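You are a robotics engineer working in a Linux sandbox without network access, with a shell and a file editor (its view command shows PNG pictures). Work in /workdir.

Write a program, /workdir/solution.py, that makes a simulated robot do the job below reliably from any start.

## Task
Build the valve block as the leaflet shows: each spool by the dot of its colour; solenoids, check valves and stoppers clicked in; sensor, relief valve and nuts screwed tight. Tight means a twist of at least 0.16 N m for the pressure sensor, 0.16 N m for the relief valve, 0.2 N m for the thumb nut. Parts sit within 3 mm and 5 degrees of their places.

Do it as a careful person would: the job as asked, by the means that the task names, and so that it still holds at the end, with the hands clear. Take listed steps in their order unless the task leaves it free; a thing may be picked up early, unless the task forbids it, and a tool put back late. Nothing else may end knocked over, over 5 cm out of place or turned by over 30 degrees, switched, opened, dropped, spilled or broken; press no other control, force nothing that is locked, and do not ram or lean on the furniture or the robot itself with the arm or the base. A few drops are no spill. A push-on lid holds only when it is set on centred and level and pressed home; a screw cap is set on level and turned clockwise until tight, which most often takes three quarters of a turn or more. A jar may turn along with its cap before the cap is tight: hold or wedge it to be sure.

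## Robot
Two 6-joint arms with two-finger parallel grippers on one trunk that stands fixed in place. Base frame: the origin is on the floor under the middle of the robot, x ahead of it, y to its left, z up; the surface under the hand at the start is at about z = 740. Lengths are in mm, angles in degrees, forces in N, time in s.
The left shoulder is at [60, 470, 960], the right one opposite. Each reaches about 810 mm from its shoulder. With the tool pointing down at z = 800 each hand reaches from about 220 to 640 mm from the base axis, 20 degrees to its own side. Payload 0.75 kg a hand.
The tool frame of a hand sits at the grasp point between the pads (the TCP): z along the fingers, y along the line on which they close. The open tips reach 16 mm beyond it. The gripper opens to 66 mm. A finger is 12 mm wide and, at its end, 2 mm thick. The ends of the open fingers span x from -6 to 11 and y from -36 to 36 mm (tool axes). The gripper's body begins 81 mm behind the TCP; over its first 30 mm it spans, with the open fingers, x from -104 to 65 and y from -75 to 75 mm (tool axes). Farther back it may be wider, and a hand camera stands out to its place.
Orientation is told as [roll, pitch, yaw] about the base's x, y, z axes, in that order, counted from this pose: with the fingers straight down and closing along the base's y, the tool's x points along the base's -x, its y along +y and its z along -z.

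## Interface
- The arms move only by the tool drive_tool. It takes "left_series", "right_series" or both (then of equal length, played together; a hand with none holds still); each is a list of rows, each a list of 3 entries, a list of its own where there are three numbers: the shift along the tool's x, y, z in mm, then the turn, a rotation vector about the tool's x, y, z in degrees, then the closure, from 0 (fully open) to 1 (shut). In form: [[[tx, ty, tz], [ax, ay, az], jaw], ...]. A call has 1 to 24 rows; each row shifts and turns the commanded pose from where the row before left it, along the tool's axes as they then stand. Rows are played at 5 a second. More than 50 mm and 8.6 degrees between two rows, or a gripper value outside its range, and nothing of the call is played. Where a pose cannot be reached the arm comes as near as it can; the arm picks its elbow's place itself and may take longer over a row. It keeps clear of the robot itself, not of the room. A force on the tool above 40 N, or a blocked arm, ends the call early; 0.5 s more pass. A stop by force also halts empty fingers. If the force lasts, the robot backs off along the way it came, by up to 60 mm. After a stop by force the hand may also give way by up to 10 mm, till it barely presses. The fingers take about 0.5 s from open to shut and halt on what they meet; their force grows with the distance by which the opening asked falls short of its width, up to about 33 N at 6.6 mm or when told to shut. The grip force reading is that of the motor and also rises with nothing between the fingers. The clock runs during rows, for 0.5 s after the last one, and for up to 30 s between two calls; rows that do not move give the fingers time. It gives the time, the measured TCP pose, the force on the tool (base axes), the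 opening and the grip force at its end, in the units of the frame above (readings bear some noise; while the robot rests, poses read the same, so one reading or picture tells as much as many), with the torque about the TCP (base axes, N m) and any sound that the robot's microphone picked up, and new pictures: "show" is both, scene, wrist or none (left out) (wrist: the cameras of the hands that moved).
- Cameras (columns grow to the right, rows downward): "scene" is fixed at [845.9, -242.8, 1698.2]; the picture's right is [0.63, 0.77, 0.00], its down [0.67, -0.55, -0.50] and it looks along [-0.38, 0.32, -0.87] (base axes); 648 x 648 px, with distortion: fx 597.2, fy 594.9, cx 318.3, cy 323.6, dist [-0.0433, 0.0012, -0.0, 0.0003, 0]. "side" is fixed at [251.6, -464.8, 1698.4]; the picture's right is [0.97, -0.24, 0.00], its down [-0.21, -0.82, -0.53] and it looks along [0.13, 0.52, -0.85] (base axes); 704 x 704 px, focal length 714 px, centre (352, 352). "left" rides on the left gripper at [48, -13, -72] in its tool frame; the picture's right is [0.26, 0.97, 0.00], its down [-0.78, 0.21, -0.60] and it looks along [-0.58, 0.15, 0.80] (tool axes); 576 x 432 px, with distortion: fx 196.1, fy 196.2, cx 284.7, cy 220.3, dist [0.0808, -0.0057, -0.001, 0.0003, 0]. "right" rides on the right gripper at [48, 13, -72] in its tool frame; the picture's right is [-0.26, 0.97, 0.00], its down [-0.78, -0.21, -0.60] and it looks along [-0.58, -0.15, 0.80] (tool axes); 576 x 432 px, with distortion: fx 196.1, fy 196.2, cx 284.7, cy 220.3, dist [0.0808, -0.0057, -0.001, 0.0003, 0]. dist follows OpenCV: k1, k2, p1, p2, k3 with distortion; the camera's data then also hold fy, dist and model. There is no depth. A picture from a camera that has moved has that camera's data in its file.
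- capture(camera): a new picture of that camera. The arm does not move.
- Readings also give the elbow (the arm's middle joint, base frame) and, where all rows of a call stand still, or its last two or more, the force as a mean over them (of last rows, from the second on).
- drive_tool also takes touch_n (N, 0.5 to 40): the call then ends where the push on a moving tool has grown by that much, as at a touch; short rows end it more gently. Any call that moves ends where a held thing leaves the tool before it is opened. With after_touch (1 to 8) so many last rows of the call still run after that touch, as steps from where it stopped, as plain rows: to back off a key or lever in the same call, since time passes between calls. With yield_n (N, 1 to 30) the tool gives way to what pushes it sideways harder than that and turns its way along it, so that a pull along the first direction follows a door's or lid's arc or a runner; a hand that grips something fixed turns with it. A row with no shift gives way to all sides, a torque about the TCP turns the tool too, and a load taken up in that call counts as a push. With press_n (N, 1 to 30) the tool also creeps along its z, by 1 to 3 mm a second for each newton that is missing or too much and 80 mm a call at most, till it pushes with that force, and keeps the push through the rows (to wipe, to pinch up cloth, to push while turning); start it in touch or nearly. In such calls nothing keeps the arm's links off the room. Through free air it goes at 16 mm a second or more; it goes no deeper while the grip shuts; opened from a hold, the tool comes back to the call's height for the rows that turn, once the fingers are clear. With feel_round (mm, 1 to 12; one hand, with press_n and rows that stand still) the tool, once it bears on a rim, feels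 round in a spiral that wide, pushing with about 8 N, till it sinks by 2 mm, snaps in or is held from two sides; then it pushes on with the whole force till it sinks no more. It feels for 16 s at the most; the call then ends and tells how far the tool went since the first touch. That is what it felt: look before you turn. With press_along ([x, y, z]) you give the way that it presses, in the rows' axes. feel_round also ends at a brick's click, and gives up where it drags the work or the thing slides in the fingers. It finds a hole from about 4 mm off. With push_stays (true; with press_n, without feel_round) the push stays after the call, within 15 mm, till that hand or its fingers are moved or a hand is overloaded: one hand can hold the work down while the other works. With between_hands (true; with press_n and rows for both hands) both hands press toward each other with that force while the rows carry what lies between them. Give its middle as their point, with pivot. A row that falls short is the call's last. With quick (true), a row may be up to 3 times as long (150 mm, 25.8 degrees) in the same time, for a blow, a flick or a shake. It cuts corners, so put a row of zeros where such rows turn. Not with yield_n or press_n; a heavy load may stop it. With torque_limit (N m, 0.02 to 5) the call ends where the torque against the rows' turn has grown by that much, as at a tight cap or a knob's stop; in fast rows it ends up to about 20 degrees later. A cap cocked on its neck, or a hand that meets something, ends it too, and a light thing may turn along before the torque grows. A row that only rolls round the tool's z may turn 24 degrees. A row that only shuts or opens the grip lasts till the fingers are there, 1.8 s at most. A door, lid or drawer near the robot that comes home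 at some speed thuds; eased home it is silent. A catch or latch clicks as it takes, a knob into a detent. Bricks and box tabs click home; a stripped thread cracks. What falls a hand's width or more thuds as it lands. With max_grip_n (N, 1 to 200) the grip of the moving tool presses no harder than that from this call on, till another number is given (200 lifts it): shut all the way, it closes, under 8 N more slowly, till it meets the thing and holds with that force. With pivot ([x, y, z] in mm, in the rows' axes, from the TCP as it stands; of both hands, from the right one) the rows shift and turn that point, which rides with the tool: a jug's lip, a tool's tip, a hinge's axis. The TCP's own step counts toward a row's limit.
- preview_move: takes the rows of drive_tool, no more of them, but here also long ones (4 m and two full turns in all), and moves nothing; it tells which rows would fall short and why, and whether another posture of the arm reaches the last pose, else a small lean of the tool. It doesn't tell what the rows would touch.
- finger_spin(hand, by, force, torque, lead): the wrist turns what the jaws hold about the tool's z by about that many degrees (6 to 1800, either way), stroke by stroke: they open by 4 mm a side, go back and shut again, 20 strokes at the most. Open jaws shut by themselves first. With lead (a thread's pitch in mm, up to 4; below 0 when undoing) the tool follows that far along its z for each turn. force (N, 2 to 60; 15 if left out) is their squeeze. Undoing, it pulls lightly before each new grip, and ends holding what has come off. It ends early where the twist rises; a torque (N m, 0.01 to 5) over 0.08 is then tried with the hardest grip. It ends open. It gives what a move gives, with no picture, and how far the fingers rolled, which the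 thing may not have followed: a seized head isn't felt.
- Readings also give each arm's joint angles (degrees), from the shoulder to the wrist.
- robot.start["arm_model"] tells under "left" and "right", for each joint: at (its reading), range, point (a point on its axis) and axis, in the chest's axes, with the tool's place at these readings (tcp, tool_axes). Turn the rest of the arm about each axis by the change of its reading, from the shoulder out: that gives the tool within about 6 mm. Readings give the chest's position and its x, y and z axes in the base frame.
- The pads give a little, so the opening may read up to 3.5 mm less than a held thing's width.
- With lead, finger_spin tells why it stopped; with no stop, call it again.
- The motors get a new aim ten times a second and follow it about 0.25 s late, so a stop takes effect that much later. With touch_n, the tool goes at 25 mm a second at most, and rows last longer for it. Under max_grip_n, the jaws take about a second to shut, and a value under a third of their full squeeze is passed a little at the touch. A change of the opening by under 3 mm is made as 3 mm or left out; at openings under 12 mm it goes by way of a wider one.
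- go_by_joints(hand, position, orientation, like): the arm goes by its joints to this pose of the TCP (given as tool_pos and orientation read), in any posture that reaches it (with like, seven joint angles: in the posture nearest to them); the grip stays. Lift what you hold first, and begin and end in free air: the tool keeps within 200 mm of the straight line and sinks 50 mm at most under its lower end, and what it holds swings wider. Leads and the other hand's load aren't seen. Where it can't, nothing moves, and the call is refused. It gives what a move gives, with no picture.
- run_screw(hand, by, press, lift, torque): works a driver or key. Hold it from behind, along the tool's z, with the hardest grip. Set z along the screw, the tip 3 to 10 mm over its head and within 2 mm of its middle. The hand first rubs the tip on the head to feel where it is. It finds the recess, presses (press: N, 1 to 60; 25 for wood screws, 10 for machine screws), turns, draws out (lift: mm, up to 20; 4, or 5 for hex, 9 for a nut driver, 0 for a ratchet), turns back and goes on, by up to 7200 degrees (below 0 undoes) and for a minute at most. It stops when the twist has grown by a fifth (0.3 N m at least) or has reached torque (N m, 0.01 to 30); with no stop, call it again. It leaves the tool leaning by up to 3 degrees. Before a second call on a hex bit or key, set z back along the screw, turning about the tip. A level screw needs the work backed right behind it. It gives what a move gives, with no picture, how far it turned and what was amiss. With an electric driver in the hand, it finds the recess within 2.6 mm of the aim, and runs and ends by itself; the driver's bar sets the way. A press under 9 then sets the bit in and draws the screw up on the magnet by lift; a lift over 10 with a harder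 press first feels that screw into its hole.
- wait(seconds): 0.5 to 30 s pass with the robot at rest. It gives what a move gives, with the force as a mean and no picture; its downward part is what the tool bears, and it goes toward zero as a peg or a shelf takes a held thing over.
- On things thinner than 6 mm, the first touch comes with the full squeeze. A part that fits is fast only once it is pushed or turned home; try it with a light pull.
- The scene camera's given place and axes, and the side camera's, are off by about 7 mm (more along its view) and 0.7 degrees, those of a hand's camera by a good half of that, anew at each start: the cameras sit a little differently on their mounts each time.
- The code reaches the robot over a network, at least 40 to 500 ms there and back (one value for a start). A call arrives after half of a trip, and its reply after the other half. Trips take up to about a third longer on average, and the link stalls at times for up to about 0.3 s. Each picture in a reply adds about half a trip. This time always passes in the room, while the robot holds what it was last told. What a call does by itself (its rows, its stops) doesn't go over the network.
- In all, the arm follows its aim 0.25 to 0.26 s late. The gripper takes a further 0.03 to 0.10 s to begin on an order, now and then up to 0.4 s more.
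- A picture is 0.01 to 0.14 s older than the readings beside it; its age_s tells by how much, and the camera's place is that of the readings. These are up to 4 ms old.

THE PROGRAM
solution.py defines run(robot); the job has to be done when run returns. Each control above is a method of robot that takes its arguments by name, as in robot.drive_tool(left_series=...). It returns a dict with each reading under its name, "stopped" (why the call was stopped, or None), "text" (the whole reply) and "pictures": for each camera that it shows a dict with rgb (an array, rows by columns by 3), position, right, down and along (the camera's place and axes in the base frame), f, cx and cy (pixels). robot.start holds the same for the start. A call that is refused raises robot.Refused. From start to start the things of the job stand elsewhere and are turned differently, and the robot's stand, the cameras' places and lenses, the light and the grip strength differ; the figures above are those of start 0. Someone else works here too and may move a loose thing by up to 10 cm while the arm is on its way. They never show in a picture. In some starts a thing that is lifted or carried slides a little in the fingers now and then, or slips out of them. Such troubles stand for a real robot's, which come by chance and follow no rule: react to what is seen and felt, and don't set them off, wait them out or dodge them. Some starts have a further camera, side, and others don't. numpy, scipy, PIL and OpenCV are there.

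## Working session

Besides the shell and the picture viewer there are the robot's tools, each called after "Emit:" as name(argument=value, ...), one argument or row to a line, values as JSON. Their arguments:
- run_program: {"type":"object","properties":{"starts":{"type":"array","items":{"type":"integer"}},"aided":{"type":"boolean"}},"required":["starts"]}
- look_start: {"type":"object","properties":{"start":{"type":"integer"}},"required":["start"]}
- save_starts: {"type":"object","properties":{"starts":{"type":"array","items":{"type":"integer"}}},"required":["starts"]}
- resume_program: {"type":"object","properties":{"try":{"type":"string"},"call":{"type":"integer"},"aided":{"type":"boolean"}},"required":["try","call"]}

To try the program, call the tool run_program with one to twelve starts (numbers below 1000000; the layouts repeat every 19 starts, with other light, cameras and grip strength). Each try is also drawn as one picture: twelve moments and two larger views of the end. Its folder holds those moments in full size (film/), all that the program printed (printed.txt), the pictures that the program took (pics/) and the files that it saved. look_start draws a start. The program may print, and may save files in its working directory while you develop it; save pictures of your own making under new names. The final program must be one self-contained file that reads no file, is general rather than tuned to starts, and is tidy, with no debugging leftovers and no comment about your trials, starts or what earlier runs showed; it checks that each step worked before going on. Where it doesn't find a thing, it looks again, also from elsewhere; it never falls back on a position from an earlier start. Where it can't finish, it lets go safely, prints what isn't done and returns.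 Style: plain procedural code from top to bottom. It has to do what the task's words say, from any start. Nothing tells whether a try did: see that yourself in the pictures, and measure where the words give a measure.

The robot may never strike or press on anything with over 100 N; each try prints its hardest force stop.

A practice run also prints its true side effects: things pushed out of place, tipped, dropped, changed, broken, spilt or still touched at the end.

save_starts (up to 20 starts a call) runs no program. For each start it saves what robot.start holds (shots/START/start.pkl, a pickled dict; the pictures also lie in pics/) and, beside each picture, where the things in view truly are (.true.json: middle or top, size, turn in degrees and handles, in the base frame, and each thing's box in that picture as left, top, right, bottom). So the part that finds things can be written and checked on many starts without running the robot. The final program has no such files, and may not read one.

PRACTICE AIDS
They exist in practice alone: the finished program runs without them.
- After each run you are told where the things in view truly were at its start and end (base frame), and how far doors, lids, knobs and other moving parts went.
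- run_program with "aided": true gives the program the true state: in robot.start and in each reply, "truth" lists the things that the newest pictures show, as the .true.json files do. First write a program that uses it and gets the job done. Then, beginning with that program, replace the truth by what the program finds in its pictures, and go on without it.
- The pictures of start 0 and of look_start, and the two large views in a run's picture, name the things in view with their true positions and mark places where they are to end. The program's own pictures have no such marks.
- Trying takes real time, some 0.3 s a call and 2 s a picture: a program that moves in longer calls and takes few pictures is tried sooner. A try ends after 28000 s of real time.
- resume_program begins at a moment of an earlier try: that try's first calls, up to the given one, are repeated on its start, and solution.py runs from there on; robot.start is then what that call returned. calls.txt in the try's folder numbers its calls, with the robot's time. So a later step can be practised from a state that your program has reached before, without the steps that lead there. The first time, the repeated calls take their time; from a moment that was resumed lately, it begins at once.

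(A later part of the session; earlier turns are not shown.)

```bash
cd /workdir; cat src/20_motion.py; cat src/40_parts.py
```

```text
# ---------------------------------------------------------------- moving

LIFTS = np.array([0, 1.5, 3, 4.5, 6, 8, 10, 13, 16, 20, 25, 30, 36])


class Trouble(Exception):
    """A step did not go as planned."""


def take_readings(reply):
    for hand, arm in ARM.items():
        if hand + "_joint angles" not in reply:
            continue
        read = np.delete(np.array(reply[hand + "_joint angles"], float), 2)
        roll, pitch, yaw = reply[hand + "_orientation"]
        axes = about(2, yaw) @ about(1, pitch) @ about(0, roll) @ TOOL_DOWN
        solved = posture(hand, np.array(reply[hand + "_tool_pos"], float), axes)
        arm["read"] = (read + solved) / 2 if np.abs(solved - read).max() < 0.4 else read
        arm["width"] = float(reply[hand + "_width"])
        arm["force"] = np.array(reply[hand + "_wrist_force"], float)
        arm["torque"] = np.array(reply[hand + "_wrist_torque"], float)
    STATE["time"] = reply.get("time", STATE.get("time", 0.0))
    if any(word in str(reply.get("heard")) for word in ("snap", "click")):
        STATE["click"] = STATE["time"]
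    return reply


def call(control, **arguments):
    try:
        return take_readings(getattr(STATE["robot"], control)(**arguments))
    except STATE["robot"].Refused as refusal:
        raise Trouble("the robot refused a call: %s" % refusal)


def joints_now(hand):
    return ARM[hand]["read"] + ARM[hand]["error"][:6]


def pose_now(hand):
    return tool_pose(hand, joints_now(hand))


def closure(opening):
    return float(np.clip(1 - opening / FULL_OPENING, 0, 1))


def still_rows(hand, count):
    return [[[0.0, 0.0, 0.0], [0.0, 0.0, 0.0], ARM[hand]["jaw"]]] * count


def rows_through(hand, orders, pace):
    """Rows that lead the commanded pose through joint orders. They are rounded as the robot rounds them."""
    rows, last = [], ARM[hand]["order"]
    p, axes = tool_pose(hand, last)
    for order in orders:
        share = np.linspace(0, 1, 25)
        places, frames_on_way = tool_pose(hand, last + share[:, None] * (order - last))
        steps = np.maximum(np.linalg.norm(np.diff(places, axis=0), axis=1) / 46,
                           np.linalg.norm(turn_vector(back(frames_on_way[:-1]) @ frames_on_way[1:]), axis=1) / 7.9) / pace
        gone = np.append(0, np.cumsum(steps + 1e-9))
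        share = np.interp(np.linspace(0, gone[-1], int(gone[-1]) + 2)[1:], gone, share)
        for place, frame in zip(*tool_pose(hand, last + share[:, None] * (order - last))):
            shift, twist = (axes.T @ (place - p)).round(1), turn_vector(axes.T @ frame).round(2)
            rows.append([shift.tolist(), twist.tolist(), ARM[hand]["jaw"]])
            p, axes = p + axes @ shift, axes @ turn(twist)
        last = order
    exact = posture(hand, p, axes)
    ARM[hand]["order"] = exact if np.abs(exact - last).max() < 0.5 else last.copy()
    return rows


def off_course(hand):
    """Whether the robot may have changed its commanded pose by itself, as it does at its force limit."""
    arm, force = ARM[hand], np.linalg.norm(ARM[hand]["force"])
    ordered, read = tool_pose(hand, np.array([arm["order"] + sag(hand, joints_now(hand)), arm["read"]]))[0]
    return force > 37 or np.linalg.norm(ordered - read) > 25 + 2.5 * force


def play(hand, orders, rest=0, show="none", pause=0, **options):
    """Drives through joint orders, with some rows at rest before and after them. Ends at the first stop."""
    rows = still_rows(hand, pause) + rows_through(hand, orders, 3 if options.get("quick") else 1) + still_rows(hand, rest)
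    for first in range(0, len(rows), 24):
        last = first + 24 >= len(rows)
        reply = call("drive_tool", **{hand + "_series": rows[first:first + 24]}, show=show if last else "none", **options)
        if reply["stopped"] or "short by" in reply["text"] or last and off_course(hand):
            set_order(hand)
            return {**reply, "stopped": reply["stopped"] or "off course"}
    return reply


def set_order(hand):
    """Orders the arm outright to where it is, so that the commanded pose is known again."""
    order = ARM[hand]["read"] - sag(hand, joints_now(hand))
    for order in (order, np.clip(order, JOINT_LOW + 1, JOINT_HIGH - 1), ARM[hand]["read"]):
        p, axes = tool_pose(hand, order)
        p, angles = p.round(1), Rotation.from_matrix(axes @ TOOL_DOWN).as_euler("xyz", degrees=True).round(1)
        exact = posture(hand, p, Rotation.from_euler("xyz", angles, degrees=True).as_matrix() @ TOOL_DOWN)
        try:
            call("go_by_joints", hand=hand, position=p.tolist(), orientation=angles.tolist(), like=np.insert(order, 2, 0).tolist())
        except Trouble:
            continue
        ARM[hand]["order"] = exact if np.abs(exact - order).max() < 1 else order
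        break
    ARM[hand].update(aim=joints_now(hand), way=np.zeros(6))


def set_opening(hand, opening, rows=2, **options):
    ARM[hand]["jaw"] = closure(opening)
    return play(hand, [], rows, **options)


def levers(hand, q):
    """Metres by which the elbow, the wrist and the hand's end (over the wrist) sink for a turn of each joint by one radian."""
    elbow, wrist, p, _ = (a[..., 2] for a in arm_points(hand, q + np.vstack([np.zeros(6), np.eye(6) * 0.01])))
    heights = np.stack([elbow, wrist, p - wrist], 1)
    return (heights[0] - heights[1:]) / np.radians(0.01) / 1000


def sag(hand, q, push=0.0):
    """How far the joints stand from their orders under the arm's weight, while the fingertips push down with so many newtons."""
    lever = levers(hand, q)
    return (SAG * lever).sum(1) - COMPLIANCE * push * (lever @ [0, 1, 1.045])


def steer(hand, path, rest=0, push=0.0, **options):
    """Follows postures. Each joint's order makes up for its sag and runs ahead by what friction holds it back."""
    arm, orders = ARM[hand], []
    arm["way"] = arm["way"] * (np.abs(np.array(path) - arm["aim"]).max(0) > 0.06)
    for q, force in zip(path, np.broadcast_to(push, len(path))):
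        moves = ((q - arm["aim"]) * arm["way"] > 0) | (np.abs(q - arm["aim"]) > 0.06)
        arm["way"] = np.where(moves, np.sign(q - arm["aim"]), arm["way"])
        arm["aim"] = np.where(moves, q, arm["aim"])
        friction = arm["friction"] + SAG_FRICTION * np.abs(sag(hand, q))
        orders.append(arm["aim"] - arm["error"][:6] - sag(hand, q, force) + arm["way"] * friction - arm["trim"])
    return play(hand, orders, rest, **options)


def relax(hand, **options):
    """Takes the strain off the arm where it stands."""
    ARM[hand].update(aim=joints_now(hand), way=np.zeros(6), trim=np.zeros(6))
    return steer(hand, [joints_now(hand)], **options)


def postures(hand, p, axes):
    path = posture(hand, p, axes)
    if np.isnan(path).any():
        raise Trouble("the way leads out of reach")
    return path


def home_in(hand, p, axes, point, tolerance, above=UP):
    """Comes down to a tool pose with every joint under way, up to three times, till a point of the tool hits its place."""
    arm, heights = ARM[hand], np.array([16.0, 8.5, 3.5, 1.0, 0.0])
    path = postures(hand, p + above * heights[:, None], axes)
    way = np.where(path[-1] - path[-3] < -1e-3, -1.0, 1.0)
    path -= way * np.maximum([0.7, 0.7, 0.7, 1.2, 1.2, 1.2] - (path[-1] - path[0]) * way, 0) * heights[:, None] / heights[0]
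    for attempt, gain in enumerate((0.9, 0.6, 0.0)):
        steer(hand, path[[2, 0, 0, 1, 2, 3, 4] if attempt else [0, 0, 1, 2, 3, 4]])
        now, off = pose_now(hand), np.clip(joints_now(hand) - arm["aim"], -0.8, 0.8)
        if attempt == 0:
            arm["friction"] = np.clip(arm["friction"] - 0.1 * off * way, FRICTION - 0.15, FRICTION + 0.2)
        if np.linalg.norm((now[0] + now[1] @ point - p - axes @ point) * [1, 1, 0.3]) < tolerance * (1 + 0.3 * attempt):
            break
        arm["trim"] = arm["trim"] + gain * off


def held_points(hand):
    held = ARM[hand]["held"]
    return np.zeros((0, 3)) if held is None else hull_points(held)[::4]


def route(hand, goal, maps):
    """The corners of a way to a posture. The shoulder lifts the arm as far as it takes to pass over everything in the maps."""
    start = joints_now(hand)
    extra = np.vstack([finger_points(max(ARM[hand]["width"], FULL_OPENING * (1 - ARM[hand]["jaw"])))[:, ::3].reshape(-1, 3), held_points(hand)])
    line = np.linspace(start, goal, int(np.abs(goal - start).max() / 2.5) + 5)[:, None]
    q = np.maximum(line - np.outer(LIFTS, [0, 1, 0, 0, 0, 0]), np.minimum(line, JOINT_LOW + 3))
    places = tool_pose(hand, q)[0]
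    from_ends = np.minimum(*(np.linalg.norm(places - end, axis=2) for end in places[[0, -1], 0]))
    drooping = q + np.minimum(from_ends / 35, 1.8)[..., None] * [0, 1, 0, 0, 0, 0]
    room = arm_clearance(hand, maps, drooping.reshape(-1, 6), extra).reshape(len(q), -1)
    levels = np.where(room < 0, -99, np.minimum(room - np.minimum(0.5 * from_ends, MARGINS[-1]), 0)).argmax(1)
    levels, corners = ndimage.maximum_filter1d(levels, 3), [0]
    for k in range(len(q) - 1):
        if k == corners[-1]:
            slopes = (LIFTS[levels[k + 1:]] - LIFTS[levels[k]]) / np.arange(1, len(q) - k)
            corners.append(len(q) - 1 - slopes[::-1].argmax())
    return [q[k, levels[k]] for k in corners if levels[k]] + [goal]


def travel(hand, goal, maps, rest=0, show="none"):
    """Goes to a posture through free air."""
    ARM[hand]["trim"] = np.zeros(6)
    reply = steer(hand, route(hand, goal, maps), rest, show=show)
    if reply["stopped"] == "off course":
        reply = steer(hand, route(hand, goal, maps), rest, show=show)
    if reply["stopped"]:
        ARM[hand]["barred"] += [goal] * (ARM[hand]["held"] is None)
        withdraw(hand, 30)
        raise Trouble("the arm was stopped on its way: " + str(reply["stopped"]))
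    return reply


# ---------------------------------------------------------------- the shape of the parts

def stack(kind):
    """Lower ends, upper ends, radii and colours of a part's cylinders; heights count from its middle."""
    key = ("stack", kind)
    if key not in STATE:
        tops, radii, colours = zip(*SHAPES[kind]["stack"])
        tops = np.array(tops, float)
        STATE[key] = (np.append(0, tops[:-1]) - tops[-1] / 2, tops - tops[-1] / 2, np.array(radii, float),
                      np.array([CLASSES.index(colour) for colour in colours]))
    return STATE[key]


def half_length(kind):
    return SHAPES[kind]["stack"][-1][0] / 2


def frames(kind, p, axis, eye):
    """For parts seen from an eye: axes toward the eye (up for the strap), sideways and along, and the angle of view."""
    toward = unit(eye - p) if kind != "strap" else UP
    along = (toward * axis).sum(-1, keepdims=True)
    front = unit(toward - along * axis + 1e-7 * cross(axis, np.array([0.3, 0.5, 0.8])))
    return np.stack([front, cross(axis, front), axis + 0 * front], -2), np.degrees(np.arccos(np.clip(along[..., 0], -1, 1)))


def cast_strap(part, origin, directions):
    frame = frames("strap", part["p"], part["axis"], None)[0]
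    start, way = (origin - part["p"]) @ frame.T, directions @ frame.T + 1e-9
    distance = (np.linspace(-0.5, 0.5, 7) * STRAP_THICKNESS - start[..., :1]) / way[..., :1]
    side, along = (np.abs(start[..., k, None] + distance * way[..., k, None]) for k in (1, 2))
    solid = np.hypot(np.maximum(side - 4, 0), np.maximum(along - 97, 0)) < 11
    for y, radius in STRAP_HOLES:
        solid &= np.hypot(side, along - y) > radius
    distance = np.where(solid, distance, np.inf).min(-1)
    return distance, CLASSES.index("blue") * np.isfinite(distance)


def cast(part, origin, directions):
    """How far lines run till they meet a part (infinite if they don't), and the colour there (0 if they don't)."""
    if part["kind"] == "strap":
        return cast_strap(part, origin, directions)
    low, high, radii, colours = stack(part["kind"])
    origin = origin - part["p"]
    height, rise = origin @ part["axis"], directions @ part["axis"] + 1e-9
    start, way = origin - height[..., None] * part["axis"], directions - rise[..., None] * part["axis"]
    speed = (way * way).sum(-1) + 1e-12
    nearest = -(start * way).sum(-1) / speed
    room = (radii ** 2 - ((start + nearest[..., None] * way) ** 2).sum(-1, keepdims=True)) / speed[..., None]
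    chord = np.sqrt(np.maximum(room, 0))
    ends = [(end - height[..., None]) / rise[..., None] for end in (low, high)]
    entry = np.maximum(np.minimum(*ends), nearest[..., None] - chord)
    entry[(room <= 0) | (entry > np.minimum(np.maximum(*ends), nearest[..., None] + chord))] = np.inf
    distance, colour = entry.min(-1), colours[entry.argmin(-1)]
    met = np.isfinite(distance)
    gone = np.where(met, distance, 0)
    level, radius = height + gone * rise, np.linalg.norm(start + gone[..., None] * way, axis=-1)
    for end, hole in zip((low[0], high[-1]), SHAPES[part["kind"]]["holes"]):
        colour = np.where((np.abs(level - end) < 0.01) & (radius < hole), CLASSES.index("hole"), colour)
    return distance, colour * met


def rims(kind):
    """Points on the sharp edges of a part, in its own frame, and the edges' directions there."""
    key = ("rims", kind)
    if key not in STATE:
        points, tangents = [], []
        if kind == "strap":
            circle = ring(20)[:, [2, 0, 1]]
            flat = [circle * radius + UP * y for y, radius in STRAP_HOLES] + [circle * 11 + np.sign(circle.round(6)) * [0, 4, 97]]
            flat += [np.array([(0, 15 * side, z) for z in np.arange(-90, 91, 7.5)]) for side in (1, -1)]
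            ways = [cross(np.array([1.0, 0, 0]), circle)] * (len(flat) - 2) + [UP + 0 * flat[-1]] * 2
            points = [line + [x * STRAP_THICKNESS, 0, 0] for line in flat for x in (0.5, -0.5)]
            tangents = [way for way in ways for _ in range(2)]
        else:
            low, high, radii, _ = stack(kind)
            circles = {(round(z, 2), r) for ends in (low, high) for z, r in zip(ends, radii)}
            for z, r in sorted(circles | set(zip((low[0], high[-1]), SHAPES[kind]["holes"]))):
                circle = ring(2 * int(r * 1.2))
                points.append(circle * r + UP * z)
                tangents.append(cross(UP, circle))
        STATE[key] = np.concatenate(points), np.concatenate(tangents)
    return STATE[key]


def hull_points(part):
    return part["p"] + rims(part["kind"])[0] @ frames(part["kind"], part["p"], part["axis"], part["p"] + UP)[0]


def template(kind):
    """Points spread over the face that a part shows from each angle of view, with their colours and the area of each."""
    key = ("template", kind)
    if key not in STATE:
        part, size, rows = {"kind": kind, "p": np.zeros(3), "axis": UP}, half_length(kind) + 10, []
        spread = (np.arange(2400)[:, None] * [0.7548777, 0.5698403] % 1 * 2 - 1) * [16, size]
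        for angle in np.arange(0, 181, 10) if kind != "strap" else [90]:
            toward = about(1, angle) @ UP
            aims = spread @ np.array([[0, 1, 0], cross(toward, np.array([0.0, 1, 0]))])
            if kind == "strap":
                aims = aims[np.isfinite(cast({**part, "axis": np.array([1.0, 0, 0])}, aims[:, ::-1] + UP * 50, -UP)[0])]
< truncated lines 303-354 >
...hin = np.linalg.norm(points - part["p"] - along[:, None] * part["axis"], axis=1) < radius + 0.1
        mask = mask | outline(view, points[thin & (along > low - 0.1) & (along < high + 0.1)], 1)
    return mask


def free_pixels(view, others):
    """The pixels that are taken neither by the robot nor by the other parts."""
    taken = view["hidden"].copy()
    taken[[0, -1]] = taken[:, [0, -1]] = 1
    for part in others:
        if in_picture(view, project(view, part["p"]), -150):
            taken |= part_pixels(view, part)
    view["free"] = taken == 0
    return view


def before_fixtures(view, points, index):
    """Tells for points at some pixels whether they lie in front of the table and the fixtures."""
    return ((points - view["p"].astype(np.float32)) ** 2).sum(-1) < (view["depth"].take(index) + 2.0) ** 2


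def match(kind, p, axis, views):
    """For many poses of a part: the area that the views show in its colours, and the area that they could show.

    Something unknown may hide it in one view out of three or more.
    """
    points, colours, areas = template(kind)
    shown, possible = [], 0
    for view in views:
        frame, angle = frames(kind, p, axis, view["p"])
        row = np.round(angle / 10).astype(int)
        world = (p[:, None] + points[row] @ frame).astype(np.float32)
        index = pixel_index(view, project(view, world))
        value = evidence(view).take(colours[row] * view["free"].size + index)
        free = view["free"].take(index) & before_fixtures(view, world, index)
        shiny = (colours == CLASSES.index("steel"))[row]
        weight = free * np.where(shiny, 0.4, 1.0) * areas[row, None]
        shown.append((weight * np.maximum(value, np.where(shiny, -50, -100))).sum(1) / 100)
        possible = possible + (weight * np.where(value == 0, 0.3, 1.0)).sum(1)
    return (np.sum(shown, 0) - 0.8 * np.minimum(np.min(shown, 0), 0) * (len(views) > 2)) / len(views), possible / len(views)


def gap_below(kind, p, axis):
    """How far parts in these poses float above the table and fixtures; negative where they sink into them."""
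    if kind == "strap":
        under = p[:, None] + axis[:, None] * np.arange(-100, 101, 8.0)[:, None] - UP * STRAP_THICKNESS / 2
    else:
        low, high, radii, _ = stack(kind)
        down = unit(axis * axis[:, 2:] - UP + [1e-6, 0, 0])
        along = np.linspace(low, high, 3).T
        under = p[:, None, None] + axis[:, None, None] * along[..., None] + down[:, None, None] * radii[:, None, None]
        under = under.reshape(len(p), -1, 3)
    return (under[..., 2] - height_at(STATE["heights"], under)).min(1)


def oddness(kind, p, axis):
    """How unlikely it is that parts rest in these poses, from 0 up."""
    gap = gap_below(kind, p, axis)
    pocket = (axis[:, 2] > 0.98) & (height_at(STATE["heights"], p) > TABLE_Z + 14)
    gap = np.where(pocket & (gap < 0), np.minimum(gap + 14, 0), gap)
    tilt = np.degrees(np.arccos(np.clip(np.abs(axis[:, 2]), 0, 1)))
    return (np.minimum(np.abs(gap) / 25, 1.5) + np.minimum(np.minimum(tilt, 90 - tilt) / 150, 0.1)
            + 0.05 * (axis[:, 2] < -0.5))


def best_views(views, p, count):
    """The views that show a place best."""
    around, rated = p + np.vstack([ring(4) * 9, UP * 8]), []
    for k, view in enumerate(views):
        uv = project(view, around)
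        if in_picture(view, uv, 2).any():
            seen = (in_picture(view, uv, 2) & ~unseen(view, uv) & in_sight(STATE["heights"], around, view["p"])).mean()
            if seen > 0.5:
                rated.append((view["camera"] not in SIDE, np.linalg.norm(view["p"] - p) / view["f"][0] / seen ** 3, k))
    good = [views[k] for _, coarse, k in sorted(rated) if coarse < 3.2][:count]
    return good[:2] + [view for view in good[2:] if view["camera"] in SIDE]


def climb(kind, p, axis, views, sizes):
    """Random search from the best of some poses of a part. Gives the part with its merit."""
    random, area = np.random.default_rng(0), template(kind)[2].mean() * 110
    turning = 150 / half_length(kind)
    for size in tuple(sizes) + (0,):
        shown, possible = match(kind, p, axis, views)
        merit = shown - 0.5 * area * oddness(kind, p, axis)
        best = np.argsort(-merit)[:3]
        if size:
            p, axis = np.repeat(p[best], 14, 0), np.repeat(axis[best], 14, 0)
            jump = random.normal(size=(2, len(p), 3)) * size * (np.arange(len(p)) % 14 > 0)[:, None]
            jump[:, 1::2, 2] = 0
            jump[1, 1::2] *= np.abs(axis[1::2, 2:]) < 0.99
            p, axis = p + jump[0] * 2.5, unit(axis + jump[1] * np.radians(turning))
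    k = best[0]
    return {"kind": kind, "p": p[k], "axis": axis[k], "merit": merit[k], "share": merit[k] / max(possible[k], 0.3 * area)}


def piece_height(kind, colours):
    """How far from a part's middle its piece in some colours lies."""
    low, high, radii, own = stack(kind)
    return np.average((low + high) / 2, weights=(high - low) * radii * np.isin(own, colours))


def guesses(kind, colours, places):
    """Poses of a part in which its piece in some colours lies at one of some places: the upright ones, and the others."""
    lying = np.vstack([-UP, ring(16), unit(ring(12) + UP * 0.7), unit(ring(10) - UP * 0.35)])
    for axes in (UP[None], lying) if kind != "strap" else (ring(72)[:36],):
        p, axes = (places[:, None] - piece_height(kind, colours) * axes).reshape(-1, 3), np.tile(axes, (len(places), 1))
        if kind == "strap":
            p, axes = (p + axes * np.arange(-60, 61, 15.0)[:, None, None]).reshape(-1, 3), np.tile(axes, (9, 1))
        likely = oddness(kind, p, axes) < 0.26
        if likely.any():
            yield p[likely], axes[likely]


def blobs(view, colours, least, most):
    """Patches of some colours that nothing explains yet: coarseness of the view there, pixel, place on the bench."""
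    mask = (evidence(view)[colours].max(0) > 55) & view["free"] & (view["bench"] > 0)
    _, _, stats, middles = cv2.connectedComponentsWithStats(cv2.morphologyEx(mask.astype(np.uint8), cv2.MORPH_OPEN, np.ones((3, 3))))
    if len(stats) < 2:
        return []
    places = on_level(view, middles[1:], TABLE_Z + 18)
    scale = np.linalg.norm(places - view["p"], axis=1) / view["f"][0]
    area = stats[1:, 4] * scale ** 2
    cut = ~in_picture(view, middles[1:], 15) | unseen(view, middles[1:, None] + ring(6)[:, :2] * 12).any(1)
    return [(scale[k] + 60 / area[k] + cut[k], middles[k + 1], places[k])
            for k in np.nonzero((area > least) & (area < most) & (scale < 2.6) & within_reach(places))[0]]


def explain(kinds, colours, view, pixel, place, views):
    """The parts that could lie behind a patch of colour, the likeliest first."""
    ray = rays(view, pixel)
    places = view["p"] + ray * ((TABLE_Z + np.arange(4, 100, 4.0) - view["p"][2]) / min(ray[2], -0.05))[:, None]
    near = [view] + [other for other in best_views(views, place, 3) if other is not view][:2]
    first = [climb(kind, p, axes, near, (1,)) for kind in kinds for p, axes in guesses(kind, colours, places)]
    best = max(first, key=lambda part: part["merit"], default={"share": 0})
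    if best["share"] < 0.03:
        return []
    anchor = best["p"] + best["axis"] * piece_height(best["kind"], colours)
    near, places = best_views(views, anchor, 4) or [view], anchor + np.vstack([0 * UP, np.eye(3) * 5, np.eye(3) * -5])
    second = [best] + [climb(kind, p, axes, near, (1,)) for kind in kinds for p, axes in guesses(kind, colours, places)]
    top = max(part["merit"] for part in second)
    found = [{**climb(part["kind"], part["p"][None], part["axis"][None], near, (1.5, 1, 0.6, 0.3)), "views": near}
             for part in second if part["merit"] > 0.5 * top]
    return sorted(found, key=lambda part: -part["merit"])


def find_parts(views, known, wanted, doubtful=(), centre=np.zeros(3), reach=np.inf):
    """Finds further parts of the wanted kinds (so many of each) among the unexplained patches near a place."""
    wanted, found, doubtful = dict(wanted), [], list(doubtful)
    for view in views:
        free_pixels(view, known)

    def accept(part):
        wanted[part["kind"]] -= 1
        found.append(part)
        for view in views:
            if in_picture(view, project(view, part["p"]), -150):
                view["free"] &= part_pixels(view, part) == 0
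        for other in doubtful:
            if np.linalg.norm(other["p"] - part["p"]) < half_length(part["kind"]) + 80:
                other.update(climb(other["kind"], other["p"][None], other["axis"][None], other["views"], ()))

    for names, least, most in ((("blue",), 900, 1e5), (("orange",), 50, 900), (("blue",), 50, 2000), (("plum", "red"), 50, 1200),
                               (("yellow", "brass"), 50, 1500), (("black",), 170, 2500)):
        colours, tried = [CLASSES.index(name) for name in names], []
        kinds = [kind for kind in wanted if np.isin(stack(kind)[3], colours).any() and (kind == "strap") == (least > 500)]
        if not any(wanted[kind] > 0 for kind in kinds):
            continue
        seeds = [(view,) + blob for view in views for blob in blobs(view, colours, least, most)
                 if np.linalg.norm(blob[2][:2] - centre[:2]) < reach]
        for view, _, pixel, place in sorted(seeds, key=lambda seed: seed[1]):
            open_kinds = [kind for kind in kinds if wanted[kind] > 0]
            ray = rays(view, pixel)
            again = sum(np.linalg.norm(cross(spot - view["p"], ray)) < 14 for spot in tried)
            if not open_kinds or not view["free"].take(pixel_index(view, pixel)) or again > 1:
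                continue
            options = explain(open_kinds, colours, view, pixel, place, views)
            tried.append(options[0]["p"] if options else place)
            if options and options[0]["share"] > 0.45 and len(options[0]["views"]) > 1 and not any(
                    overlap(options[0], other) for other in known + found):
                accept(options[0])
            else:
                doubtful += options
    for _ in range(len(doubtful)):
        doubtful.sort(key=lambda part: part["merit"] * max(part["share"], 0) * (len(part["views"]) > 1 or 0.6))
        part = doubtful.pop()
        if part["share"] > 0.2 and wanted[part["kind"]] > 0 and not any(overlap(part, other) for other in known + found):
            accept(part)
    return found


def overlap(one, other):
    """Whether the cores of two parts run through each other."""
    cores = [part["p"] + part["axis"] * np.linspace(-1, 1, 25)[:, None] * (half_length(part["kind"]) - 6) for part in (one, other)]
    return np.linalg.norm(cores[0][:, None] - cores[1], axis=2).min() < (16 if "strap" in (one["kind"], other["kind"]) else 8)


def found_edges(part, view, reach):
    """The edges of a part that a view shows: point, pixel found, normal and weight."""
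    points, uv, normal, inner, outer = part_edges(part, view)
    offsets = np.arange(-reach - 2, reach + 2.01, 0.5)
    line = uv[:, None] + normal[:, None] * offsets[:, None]
    index, strength = pixel_index(view, line), evidence(view).reshape(len(CLASSES), -1)
    inside = (strength[inner[:, None], index] - strength[outer[:, None], index] * (outer > 0)[:, None]) / 100.0
    step = ndimage.convolve1d(inside, [-1, -1, -1, -1, 0, 1, 1, 1, 1], axis=1)[:, 4:-4] / 4
    colour = np.sqrt(sample(view["rgb"], line).astype(np.float32))
    slope = np.linalg.norm(ndimage.gaussian_filter1d(colour, 1.2, axis=1, order=1), axis=2)[:, 4:-4]
    value = slope * np.clip(step, 0, 1) * view["free"].ravel()[index][:, 4:-4]
    k = np.clip(value.argmax(1), 1, value.shape[1] - 2)
    a, b, c = (value[np.arange(len(k)), k + d] for d in (-1, 0, 1))
    offset = offsets[k + 4] + np.clip(0.25 * (a - c) / np.minimum(a - 2 * b + c, -1e-6), -0.5, 0.5)
    free = np.take_along_axis(view["free"].ravel()[index], k[:, None] + [1, 4, 7], 1).all(1)
    good = ((b >= np.maximum(a, c)) & (b > 0.05) & free & (points[:, 2] > height_at(STATE["heights"], points) - 0.5)
            & before_fixtures(view, points, index[:, len(offsets) // 2]))
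    return points[good], (uv + normal * offset[:, None])[good], normal[good], np.minimum(b[good] / 0.3, 1)


def fit_part(part, views, reaches, prior):
    """Moves a part onto its edges in the views. The prior gives further misses for trial places and axes."""
    p, axis, steps = part["p"], part["axis"], np.vstack([np.zeros(5), np.eye(5) * 0.01])
    for reach in reaches:
        scales = [np.linalg.norm(view["p"] - p) / view["f"][0] for view in views]
        edges = [found_edges({**part, "p": p, "axis": axis}, view, np.ceil(max(reach / scale, 1.5)))
                 for view, scale in zip(views, scales)]
        across, x = np.array(square_to(axis)), np.zeros(5)
        for _ in range(3):
            tried = x + steps
            turns = turn(tried[:, 3:] @ across)
            misses = [prior(p + tried[:, :3], turns @ axis)]
            weights = [np.ones(misses[0].shape[1])]
            for view, scale, (points, found, normal, weight) in zip(views, scales, edges):
                moved = p + tried[:, None, :3] + (points - p) @ back(turns)
                misses.append(((project(view, moved) - found) * normal).sum(2) * scale)
                weights.append(weight / (1 + (misses[-1][0] / max(0.25 * reach, 0.5 * scale)) ** 2)
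                               * 25 / max(weight.sum(), 25) / (0.2 + 0.6 * scale) ** 2)
            miss, weight = np.hstack(misses), np.concatenate(weights)
            slope = (miss[1:] - miss[0]).T / 0.01
            information = slope.T @ (slope * weight[:, None]) + np.diag([0.02] * 3 + [0.004] * 2)
            x = x - np.linalg.solve(information, slope.T @ (weight * miss[0]))
        p, axis = p + x[:3], turn(x[3:] @ across) @ axis
    return {**part, "p": p, "axis": axis}


def refine(part, views):
    """The exact pose of a resting part. One that nearly stands or lies level is taken to do so."""
    kind = part["kind"]

    def resting(weight, level):
        def prior(p, axis):
            tilt = np.degrees(axis[:, :2] if abs(axis[0, 2]) > 0.7 else axis[:, 2:])
            gap = gap_below(kind, p[:1], axis[:1]) + p[:, 2] - p[0, 2]
            return np.column_stack([tilt * level, gap * weight * (abs(gap[0]) < 5)])
        return prior

    part = fit_part(part, views, (4, 2.5, 1.5), resting(0.4, 0.03))
    tilt = angle_between(part["axis"], UP)
    if min(tilt, abs(tilt - 90), 180 - tilt) < min(110 / half_length(kind), 8):
        part = fit_part(part, views, (1.5,), resting(4.0, 2.0))
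    return rated(part, views)


def rated(part, views):
    """A part with the share of it that looks right in some views, and how much of it they could show."""
    shown, possible = match(part["kind"], part["p"][None], part["axis"][None], views)
    return {**part, "share": shown[0] / max(possible[0], 1.0), "seen": possible[0] / (template(part["kind"])[2].mean() * 110)}
```

```bash
cd /workdir; cat t77.py; echo ------; cat t75.py; echo -----; cat e0.py; echo ----; cat mk.py build.py; ls runs | tail -30; sed -n '/^def hand_view/,/^def /p' src/30_fixtures.py
```

```text
import sys,re; sys.path.insert(0,'dev')
from off import *
import sol
def one(d):
    T=open(d+'/log.txt').read().split('\n'); ns=[]; cur=None
    for l in T:
        m=re.match(r'\[(\d+)\|',l)
        if not m: continue
        n=int(m.group(1))
        if re.search(r'\] +put_in',l): cur=n+1
        if cur and 'PIC' in l and cur<=n<=cur+2 and 'stopped' not in l: ns.append(n); cur=None
    V,L=session(d,ns); out=[]; STATE['heights']=height_map() if 'heights' not in STATE else STATE['heights']
    for v in V:
        h=v['note'].get('held'); hand=v['camera']
        if not h or hand not in SIDE or h['kind']=='strap': continue
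        take_readings(L[v['n']]['rep']); P,A=pose_now(hand)
        if ARM[hand]['width']<3: continue
        STATE['fitted']=v['note']['fitted']; STATE['loose']=v['note']['loose']
        part={'kind':h['kind'],'p':P+A@h['p'],'axis':A@h['axis']}
        tr=[t for t in to_mine(v['truth'] or []) if t['kind']==h['kind'] and np.linalg.norm(t['p']-part['p'])<25]
        if not tr: continue
        hid=v['hidden'].copy(); w=dict(v)
        for q in STATE['fitted']+[part]: hid=hid|part_pixels(v,q)
        w['hidden']=hid; t0=time.process_time()
        fit=fit_fixture(w,'block',(v['p'],v['axes']),(1.5,0.3),(5,3,2,2))
        free_pixels(v,[]); 
        def prior(p,axis):
            a=(p-P)@A-h['p']; b=np.degrees(axis@A-h['axis']); g=a+np.radians(b)*((GRIP_POINT-h['p'])@h['axis'])
            return np.column_stack([g/[1.5,0.5,1.5],b/[3,1,3]])
        f=fit_part(part,[v],(4,2.5,1.5),prior); r=rated(f,[v]); r0=rated(part,[v])
        e_hand=f['p']-part['p']
        e_tool=np.full(3,np.nan) if fit is None else fit['p']+fit['axes']@v['axes'].T@(f['p']-v['p'])-f['p']
        out.append(dict(d=d,n=v['n'],kind=h['kind'],e=tr[0]['p']-part['p'],tilt=tr[0]['tilt'],e_hand=e_hand,e_tool=e_tool,ftilt=angle_between(f['axis'],UP),ptilt=angle_between(part['axis'],UP),share=r['share'],share0=r0['share'],seen=r['seen'],pts=fit and fit['points'],ray=unit(part['p']-v['p']),A=A,t=time.process_time()-t0))
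    return out
if __name__=='__main__':
    from multiprocessing import Pool
    D=[d for a in sys.argv[1:] for d in sorted(glob.glob('runs/'+a))]
    with Pool(2) as P: R=sum(P.map(one,D,1),[])
    pickle.dump(R,open('t77.pkl','wb'))
------
import sys,re; sys.path.insert(0,'dev')
from off import *
ims=[]
for d in [d for a in sys.argv[1:] for d in sorted(glob.glob('runs/'+a))]:
    T=open(d+'/log.txt').read().split('\n'); ns=[]; cur=None
    for l in T:
        m=re.match(r'\[(\d+)\|',l)
        if not m: continue
        n=int(m.group(1))
        if re.search(r'\] +put_in',l): cur=n+1
        if cur and 'PIC' in l and n>=cur and n<=cur+2 and not isinstance(cur,tuple): pic_n=n; cur=None
        if 'TROUBLE' in l and ('not in its seat' in l or 'did not go in' in l): ns.append((pic_n,l.split('TROUBLE the ')[1][:30]))
    if not ns: continue
    V,L=session(d,[n for n,_ in ns])
    for n,txt in ns:
        for v in [v for v in V if v['n']==n][:1]:
            h=v['note'].get('held'); take_readings(L[n]['rep']); P,A=pose_now(v['camera'])
            im=overlay(v,{'kind':h['kind'],'p':P+A@h['p'],'axis':A@h['axis']},2.6,42,-v['axes'][:,1] if 'axes' in v else UP)[1].copy()
            cv2.putText(im,'%s %d %s'%(d[5:].replace('_start','/'),n,txt[-9:]),(2,12),0,.45,(255,255,0)); ims.append(im)
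print(len(ims)); save(tile(ims,6))
-----
----
import sys,subprocess
open('/workdir/dev/_tmp.py','w').write(''.join(open('/workdir/dev/'+f).read()+'\n' for f in ['devbase.py','trace.py',sys.argv[1]]))
subprocess.run(['python3','build.py','dev/_tmp.py'])
import glob,sys
body=''.join(open(f).read() for f in sorted(glob.glob('/workdir/src/*.py'))).rstrip()+'\n'
open('/workdir/dev/sol.py','w').write(body)
if len(sys.argv)>1:
    extra='' if sys.argv[1]=='final' else '\n\n'+open(sys.argv[1]).read()
    open('/workdir/solution.py','w').write(body+extra)
025_start29
025_start30
025_start33
025_start34
025_start36
025_start37
026_start38
026_start39
026_start40
026_start41
026_start42
026_start43
026_start44
026_start45
026_start46
026_start47
026_start48
026_start49
027_start50
027_start51
027_start52
027_start53
027_start54
027_start55
027_start56
027_start58
027_start60
027_start64
027_start67
027_start74cat: e0.py: No such file or directory
```

```bash
cd /workdir; cat dev/off.py; cat tr.py; cat sg.py; ls runs/027_start74 runs/027_start74/pics | head -40; sed -n '/^def grasps/,/^def tool_for/p' src/50_plan.py
```

```text
import os; os.environ['OPENBLAS_NUM_THREADS']='1'
import sys,pickle,time,json,glob; sys.path.insert(0,'/workdir/dev')
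from sol import *; import sol
from rec import load, rgb
np.set_printoptions(precision=2,suppress=True,linewidth=170)
class Fake:
    def __init__(s,st): s.start=st
def shot(s):
    d=pickle.load(open(f'/workdir/shots/{s}/start.pkl','rb')); begin(Fake(d)); return d
def truth(s):
    seen={}
    for f in glob.glob(f'/workdir/shots/{s}/pics/*.true.json'):
        for t in json.load(open(f))['things']: seen[(t['name'],tuple(t['centre']))]=t
    return list(seen.values())
def pic(p): return dict(p,rgb=rgb(p))
def save(a,n='a'): cv2.imwrite(f'/workdir/v/{n}.png',np.ascontiguousarray(a[:,:,::-1]))
def tile(ims,cols):
    h=max(i.shape[0] for i in ims); w=max(i.shape[1] for i in ims); W=np.zeros((h*((len(ims)+cols-1)//cols),w*cols,3),np.uint8)
    for k,i in enumerate(ims): W[k//cols*h:k//cols*h+i.shape[0],k%cols*w:k%cols*w+i.shape[1]]=i
    return W
def session(d, calls=None):
    """loads a try with its final calibration; gives the views"""
    L=load(d); A,S=pickle.load(open(d+'/cal.pkl','rb')); STATE.clear(); ARM.update(A); STATE.update(S)
    for k in [k for k in STATE if isinstance(k,tuple)]: del STATE[k]
    for a in ARM.values(): a['calibrated']=True; a['barred']=[]
    V=[]
    for e in L:
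        take_readings(e['rep'])
        if calls is not None and e['n'] not in calls: continue
        for c,p in e['rep']['pictures'].items():
            v=make_view(pic(p),c); v['n']=e['n']; v['note']=e['note']; v['truth']=e['rep'].get('truth'); V.append(v)
    return V,L
NAMES={'shift solenoid':'solenoid','oil strainer':'strainer','port stopper':'stopper','thumb nut':'nut','pressure sensor':'sensor','retaining strap':'strap'}
def truth_parts(L):
    seen={}
    for e in L:
        for t in e['rep'].get('truth') or []: seen[(t['name'],tuple(t['centre']))]=t
    return list(seen.values())
def to_mine(T):
    """truth entries in the calibrated frame"""
    B=STATE['fixture']['block']; B0=np.array([round((B[0]-45)/50)*50+45,round(B[1]/50)*50,797.])
    return [dict(t,kind=NAMES.get(t['name'],t['name']),p=on_fixture('block',np.array(t['centre'])-B0)) for t in T]
def crop(v,tg,k=3,half=40,up=UP):
    d=unit(tg-v['p']); r=unit(np.cross(d,up+[1e-3,0,0])); u=np.cross(r,d)
    g=np.arange(-half,half,1/k); X=tg+g[None,:,None]*r-g[:,None,None]*u
    return cv2.remap(v['rgb'],project(v,X).astype(np.float32),None,cv2.INTER_CUBIC),X
def overlay(v,part,k=4,half=40,up=UP):
    im,X=crop(v,part['p'],k,half,up); t,c=cast(part,v['p'],unit(X-v['p'])); t=np.minimum(t,1e4)
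    e=(c!=np.roll(c,1,0))|(c!=np.roll(c,1,1))|(np.abs(t-np.roll(t,1,0))>3)|(np.abs(t-np.roll(t,1,1))>3)
    o=im.copy(); o[e]=(255,255,255); return im,o
import sys,re,collections
run=sys.argv[1]
import glob
for d in sorted(glob.glob(f'runs/{run}_start*'),key=lambda d:int(d.split('start')[1])):
    L=open(d+'/log.txt').read().split('\n'); c=collections.Counter(l.split('TROUBLE ')[1][:44] for l in L if 'TROUBLE' in l)
    n=lambda k: sum(1 for l in L if re.search(r'\] +'+k,l))
    print(d.split('start')[1],'take',n('take_up'),'feel',n('feel_for'),'press',n('press_home'),'search',n('search'),'insp',n('inspect'),'push',n('push_aside'),'back',n('take_back'),[int(float(l.split()[-2])) for l in L if 'TURNED' in l],dict(c))
import sys,re
# sg.py run start a b [pattern]: compact log lines of the calls a..b
for l in open(f'runs/{sys.argv[1]}_start{sys.argv[2]}/log.txt'):
    m=re.match(r'\[(\d+)\|\d+\]',l)
    if m and int(sys.argv[3])<=int(m.group(1))<=int(sys.argv[4]) and re.search(sys.argv[5] if len(sys.argv)>5 else '',l):
        print(m.group(1),re.sub(r'; the commanded pose is now.*?(?= e | nt|$)','',re.sub(r' +',' ',l[m.end():].strip())).replace('stopped in row','stop').replace('(left hand)','').replace('(right hand)','')[:140])
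runs/027_start74:
cal.pkl
calls.txt
film
film.png
log.pkl
log.txt
my
pics
printed.txt
solution.py

runs/027_start74/pics:
000_left.json
000_left.png
000_right.json
000_right.png
000_scene.json
000_scene.png
000_side.json
000_side.png
006_scene.json
006_scene.png
007_side.json
007_side.png
008_left.json
008_left.png
010_left.json
010_left.png
012_left.json
012_left.png
015_left.json
015_left.png
016_left.json
016_left.png
018_left.json
018_left.png
020_left.json
020_left.png
022_left.json
def grasps(kind):
    """The ways to hold a part, in the tool frame. The usual ones grip it where it can be fitted from."""
    key = ("grasps", kind)
    if key not in STATE:
        rows, (depth, *heights) = [], GRIPS[kind]
        for height in heights:
            for less, play in ((0, 9.0), (3 * (depth < 9), 6.5), (12 - depth, 6.5)):
                for axis in about(1, -np.arange(-180, 180, 7.5)) @ -UP:
                    p, width, moved = firm_grip(kind, height, depth + less, axis)
                    usual = height == heights[0] and depth + less < 12 or kind == "strap"
                    cost = 0.3 * less + (play < 9) + 2 * (height != heights[0]) + 3 * (depth + less >= 12) + 0.5 * max(moved - 1, 0)
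                    rows.append((p, axis, [0, 1, 0], depth + less, width, width + play, cost, usual))
        length = 2 * half_length(kind)
        for side, lean, depth, x in product((1, -1) if length < 60 else (), (0, 10, -10), (7, 9.5, 11.5), (0, 2, 3.5, 5, 7)):
            cost = 4 + abs(x - 3.5) + 3 * (depth > 10) + abs(lean) / 5
            rows.append(([x, 0, depth], about(0, lean)[:, 1] * side, [1, 0, 0], depth, length, length + 8 + abs(lean) / 10, cost, False))
        STATE[key] = dict(zip(("p", "axis", "across", "depth", "width", "opening", "cost", "usual"), map(np.array, zip(*rows))))
    return STATE[key]


def grasp(kind, index):
    return {"kind": kind, "index": index, **{name: column[index] for name, column in grasps(kind).items()}}


def tool_for(held, p, axis, line):
```

```bash
cd /workdir; cat t76.py; python3 t76.py '02[567]_*' 2>&1 | tail -40; cat dev/trace.py | head -80
```

```text
import sys,re,glob,collections
import numpy as np
R=collections.defaultdict(list)
for d in sorted(glob.glob('runs/02[3567]_start*')):
    L=open(d+'/log.txt').read().split('\n'); i=0
    while i<len(L):
        m=re.search(r'put_in (\w+) <(\D+) ',L[i])
        if m:
            b=[re.search(r' b(-?\d+)',l).group(1) for l in L[max(i-14,0):i] if 'take_up' in l][-1:]
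            j=i+1
            while j<len(L) and not re.search(r'\] +(best_move|= do_step|screw_tight|TROUBLE|set_aside)',L[j]): j+=1
            S=L[i:j+1]; k=[n for n,l in enumerate(S) if 'find_hole' in l]
            if len(k)==2:
                rows=[l for l in S[k[0]:k[1]] if re.search(r'\. [lr]',l)]
                z=[float(re.search(r'\. [lr] \d+ \S+?,\S+?,(\S+)',l).group(1)) for l in rows]
                tries=1+sum(1 for a,c in zip(z,z[1:]) if c>a+2.5)
                e=[re.search(r' e (\S+) t(\d+)',l) for l in rows[:3]]; e=[x for x in e if x]
                R[m.group(2)].append((tries,'TROUBLE' in S[-1],int(b[0]) if b else 0,np.array(e[-1].group(1).split(','),float) if e else np.full(3,np.nan),d[5:],L[i][:10]))
            i=j
        i+=1
for k,v in R.items():
    t=np.array([x[0] for x in v]); f=np.array([x[1] for x in v]); e=np.array([x[3] for x in v]); h=np.hypot(e[:,0],e[:,1])
    print('%-13s n %3d first %3d (fail %d) 2-3: %2d (fail %d) more: %2d (fail %d)  e50 %.1f e90 %.1f; e in misses %.1f'%(k,len(v),(t==1).sum(),f[t==1].sum(),((t>1)&(t<4)).sum(),f[(t>1)&(t<4)].sum(),(t>3).sum(),f[t>3].sum(),np.nanmedian(h),np.nanpercentile(h,90),np.nanmedian(h[t>1]) if (t>1).any() else 0),[x[2] for x in v if x[0]>1][:14])
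/workdir/t76.py:23: RuntimeWarning: All-NaN slice encountered
  print('%-13s n %3d first %3d (fail %d) 2-3: %2d (fail %d) more: %2d (fail %d)  e50 %.1f e90 %.1f; e in misses %.1f'%(k,len(v),(t==1).sum(),f[t==1].sum(),((t>1)&(t<4)).sum(),f[(t>1)&(t<4)].sum(),(t>3).sum(),f[t>3].sum(),np.nanmedian(h),np.nanpercentile(h,90),np.nanmedian(h[t>1]) if (t>1).any() else 0),[x[2] for x in v if x[0]>1][:14])
red spool     n  97 first  79 (fail 1) 2-3: 15 (fail 0) more:  3 (fail 0)  e50 0.6 e90 1.5; e in misses 1.0 [0, 53, -53, 0, -7, -30, 53, 0, 0, 0, -60, 0, 7, 23]
blue spool    n  97 first  79 (fail 0) 2-3: 15 (fail 0) more:  3 (fail 1)  e50 0.8 e90 1.7; e in misses 0.9 [-15, 53, -53, 53, 0, -7, 30, 0, 0, 0, 0, -7, 30, 7]
solenoid      n 191 first 136 (fail 2) 2-3: 49 (fail 1) more:  6 (fail 0)  e50 1.0 e90 2.1; e in misses 1.1 [-53, -45, -7, 60, -45, -45, -53, -45, -45, -53, 0, -60, 60, -53]
strap         n  44 first  39 (fail 0) 2-3:  5 (fail 0) more:  0 (fail 0)  e50 0.6 e90 1.4; e in misses 0.6 [90, 90, 68, 90, -112]
nut           n  88 first  62 (fail 0) 2-3: 24 (fail 0) more:  2 (fail 0)  e50 0.8 e90 1.6; e in misses 1.1 [-60, -7, -15, 0, -15, -60, 30, 53, -15, 0, 30, -15, -45, 0]
strainer      n  44 first  32 (fail 0) 2-3: 12 (fail 0) more:  0 (fail 0)  e50 0.8 e90 1.7; e in misses 1.0 [-53, -23, 45, -45, 45, -53, -7, -45, -53, -23, -45, -7]
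sensor        n  44 first  33 (fail 0) 2-3:  9 (fail 0) more:  2 (fail 0)  e50 0.4 e90 1.6; e in misses nan [60, 60, -53, -45, 60, 53, -60, 60, 0, -53, 60]
relief valve  n  45 first  35 (fail 0) 2-3:  7 (fail 1) more:  3 (fail 1)  e50 1.2 e90 3.8; e in misses 4.5 [-30, -7, -45, 45, -7, -7, 60, -60, -30, -53]
check valve   n  89 first  65 (fail 2) 2-3: 20 (fail 1) more:  4 (fail 2)  e50 1.0 e90 2.4; e in misses 1.3 [-53, -53, -45, -45, 60, -38, -45, -53, -45, 60, -38, -38, 60, 23]
stopper       n  88 first  64 (fail 2) 2-3: 14 (fail 1) more: 10 (fail 1)  e50 0.7 e90 1.8; e in misses 0.7 [0, -30, 60, -30, -30, -23, -23, -30, -23, -23, -23, 0, 0, 0]
# dev only: logs the handling steps
import os, resource
NAMES = {'shift solenoid': 'solenoid', 'oil strainer': 'strainer', 'port stopper': 'stopper', 'thumb nut': 'nut', 'pressure sensor': 'sensor', 'retaining strap': 'strap'}
def tru(r):
    B = STATE['fixture'].get('block')
    if B is None or not r.get('truth'): return
    B0 = np.array([round((B[0] - 45) / 50) * 50 + 45, round(B[1] / 50) * 50, 797.])
    STATE['truth'] = [(NAMES.get(t['name'], t['name']), on_fixture('block', np.array(t['centre']) - B0), t['tilt'], t['yaw']) for t in r['truth']]
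    return True
def vs_truth(kind, p):
    c = [t for t in STATE.get('truth', []) if t[0] == kind and np.linalg.norm(t[1] - p) < 40]
    if not c: return 'nt'
    t = min(c, key=lambda t: np.linalg.norm(t[1] - p)); return 'e %s t%d y%d' % (f1(t[1] - p), t[2], t[3])
def f1(a): return ','.join('%.1f' % x for x in a)
def f0(a): return ','.join('%.0f' % x for x in a)
DEPTH = [0]
def short(a):
    if isinstance(a, dict):
        if 'hand' in a and 'grasp' in a:
            g = grasp(a['part']['kind'], a['grasp']); return '<%s %s %s b%.0f%s%s cost %.0f/%.0f -> %s %s>' % (a['hand'], g['kind'], f0(a['part']['p']), np.degrees(np.arctan2(g['axis'][0], -g['axis'][2])), 'E' if g['axis'][1] else '' if g['usual'] else '*', a['slip'] if a['slip'].any() else '', 0, a['cost'], 'push' if 'shift' in a else 'seat' if a['to seat'] else 'table', f0(a['shift'] if 'shift' in a else a['end']['p']))
        if 'kind' in a: return '<%s %s t%.0f y%.0f%s%s>' % (a['kind'], f0(a['p']), angle_between(a['axis'], UP), np.degrees(np.arctan2(a['axis'][1], a['axis'][0])), ' sh%.2f' % a['share'] if 'share' in a else '', ' sn%.2f' % a['seen'] if 'seen' in a else '')
        if 'cost' in a: return 'NO MOVE'
        return ''
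    if isinstance(a, np.ndarray): return f1(a) if a.size < 7 else ''
    if isinstance(a, (float, np.floating)): return '%.1f' % a
    if isinstance(a, (list, tuple)): return '[%s]' % ' '.join(map(short, a)) if len(a) < 3 and a and short(a[0]) else '[%d]' % len(a)
    return str(a)
def slim(parts): return [{n: p[n] for n in ('kind', 'p', 'axis', 'share', 'sure', 'done') if n in p} for p in parts]
def traced(name):
    f = globals()[name]
    def g(*a, **k):
        log(' ' * DEPTH[0] + name, *[s for s in map(short, a) if s]); DEPTH[0] += 1; STATE['robot'].note = dict(STATE['robot'].note, **{name: 1}); t = time.process_time()
        try: r = f(*a, **k)
        except Trouble as e:
            if not getattr(e, 'logged', 0): log(' ' * DEPTH[0] + 'TROUBLE', e); e.logged = 1
            raise
        finally: DEPTH[0] -= 1; CPU[name] = CPU.get(name, 0) + time.process_time() - t
        if short(r) and r is not None: log(' ' * DEPTH[0] + ' =', name, short(r), vs_truth(r['kind'], r['p']) if isinstance(r, dict) and 'kind' in r else '')
        if name in ('survey', 'search'):
            for p in STATE['loose']: log('   loose', short(p))
        if name == 'survey': pickle.dump((ARM, {k: v for k, v in STATE.items() if k != 'robot' and not isinstance(k, tuple) and k not in ('colour table', 'looks')}), open('cal.pkl', 'wb')); log('rss', resource.getrusage(0).ru_maxrss // 1024, STATE['dots'], STATE['fixture'], STATE['leaflet'])
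        return r
    globals()[name] = g
CPU = {}
_call = call
def call(control, **k):
    hand = k.get('hand') or ('left' if 'left_series' in k else 'right' if 'right_series' in k else None)
    if hand and k.get('show', 'none') != 'none': STATE['robot'].note = dict(STATE['robot'].note, held=ARM[hand]['held'] and {n: v for n, v in ARM[hand]['held'].items() if n != 'origin'}, loose=slim(STATE['loose']), fitted=slim(STATE['fitted']))
    r = _call(control, **k); fresh = tru(r)
    if hand:
        a = ARM[hand]; P, A = pose_now(hand); p, x = tool_pose(hand, a['aim']); B = STATE['fixture'].get('block', np.zeros(4)); h = a['held']
        log(' ' * DEPTH[0] + '.', hand[0], len(k.get(hand + '_series', [])), f1(P - B[:3]), 'm', f1(P - p), 'F', f0(a['force']), 'T%.2f' % a['torque'][2], 'w%.1f' % a['width'], str(r['stopped'])[:90] if r['stopped'] else '', 'SHORT' if 'short by' in r['text'] else '', r.get('heard') or '', 'PIC' if r.get('pictures') else '',
            vs_truth(h['kind'], P + A @ h['p']) if fresh and h else vs_truth(STATE['fitted'][-1]['kind'], STATE['fitted'][-1]['p']) if fresh and STATE['fitted'] and np.linalg.norm(STATE['fitted'][-1]['p'] - P) < 90 else '')
    return r
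_rated = rated
def rated(part, views):
    r = _rated(part, views)
    if 'seat' in part: log(' ' * DEPTH[0] + 'SEATED', short(r))
    return r
_measure = measure
def measure(part, views, others):
    r = _measure(part, views, others)
    if 'dots' in STATE and STATE['robot'].n > STATE.setdefault('n survey', STATE['robot'].n): log(' ' * DEPTH[0] + 'measure', short(r), len(views), vs_truth(r['kind'], r['p']))
    return r
for _n in [n for n in 'survey fetch_early take_back do_step best_move look_before take_up put_down put_in feel_for_hole find_hole lead_in set_aside screw_tight turning_grasp search inspect review make_room push_aside check_hold press_home final_check'.split() if n in globals()]: traced(_n)
_finish = finish
def finish(*a):
    _finish(*a); log('END rss', resource.getrusage(0).ru_maxrss // 1024, {k: round(v) for k, v in CPU.items()})
real_run = run_src
import builtins
def print(*a, **k):
    if 'file' in k or not str(a[0]).startswith('Trying'): builtins.print(*a, **k)
_screw = screw_tight
def screw_tight(part):
    try: _screw(part)
    finally: log('  TURNED', part['kind'], part['turned'], part['done'])
```

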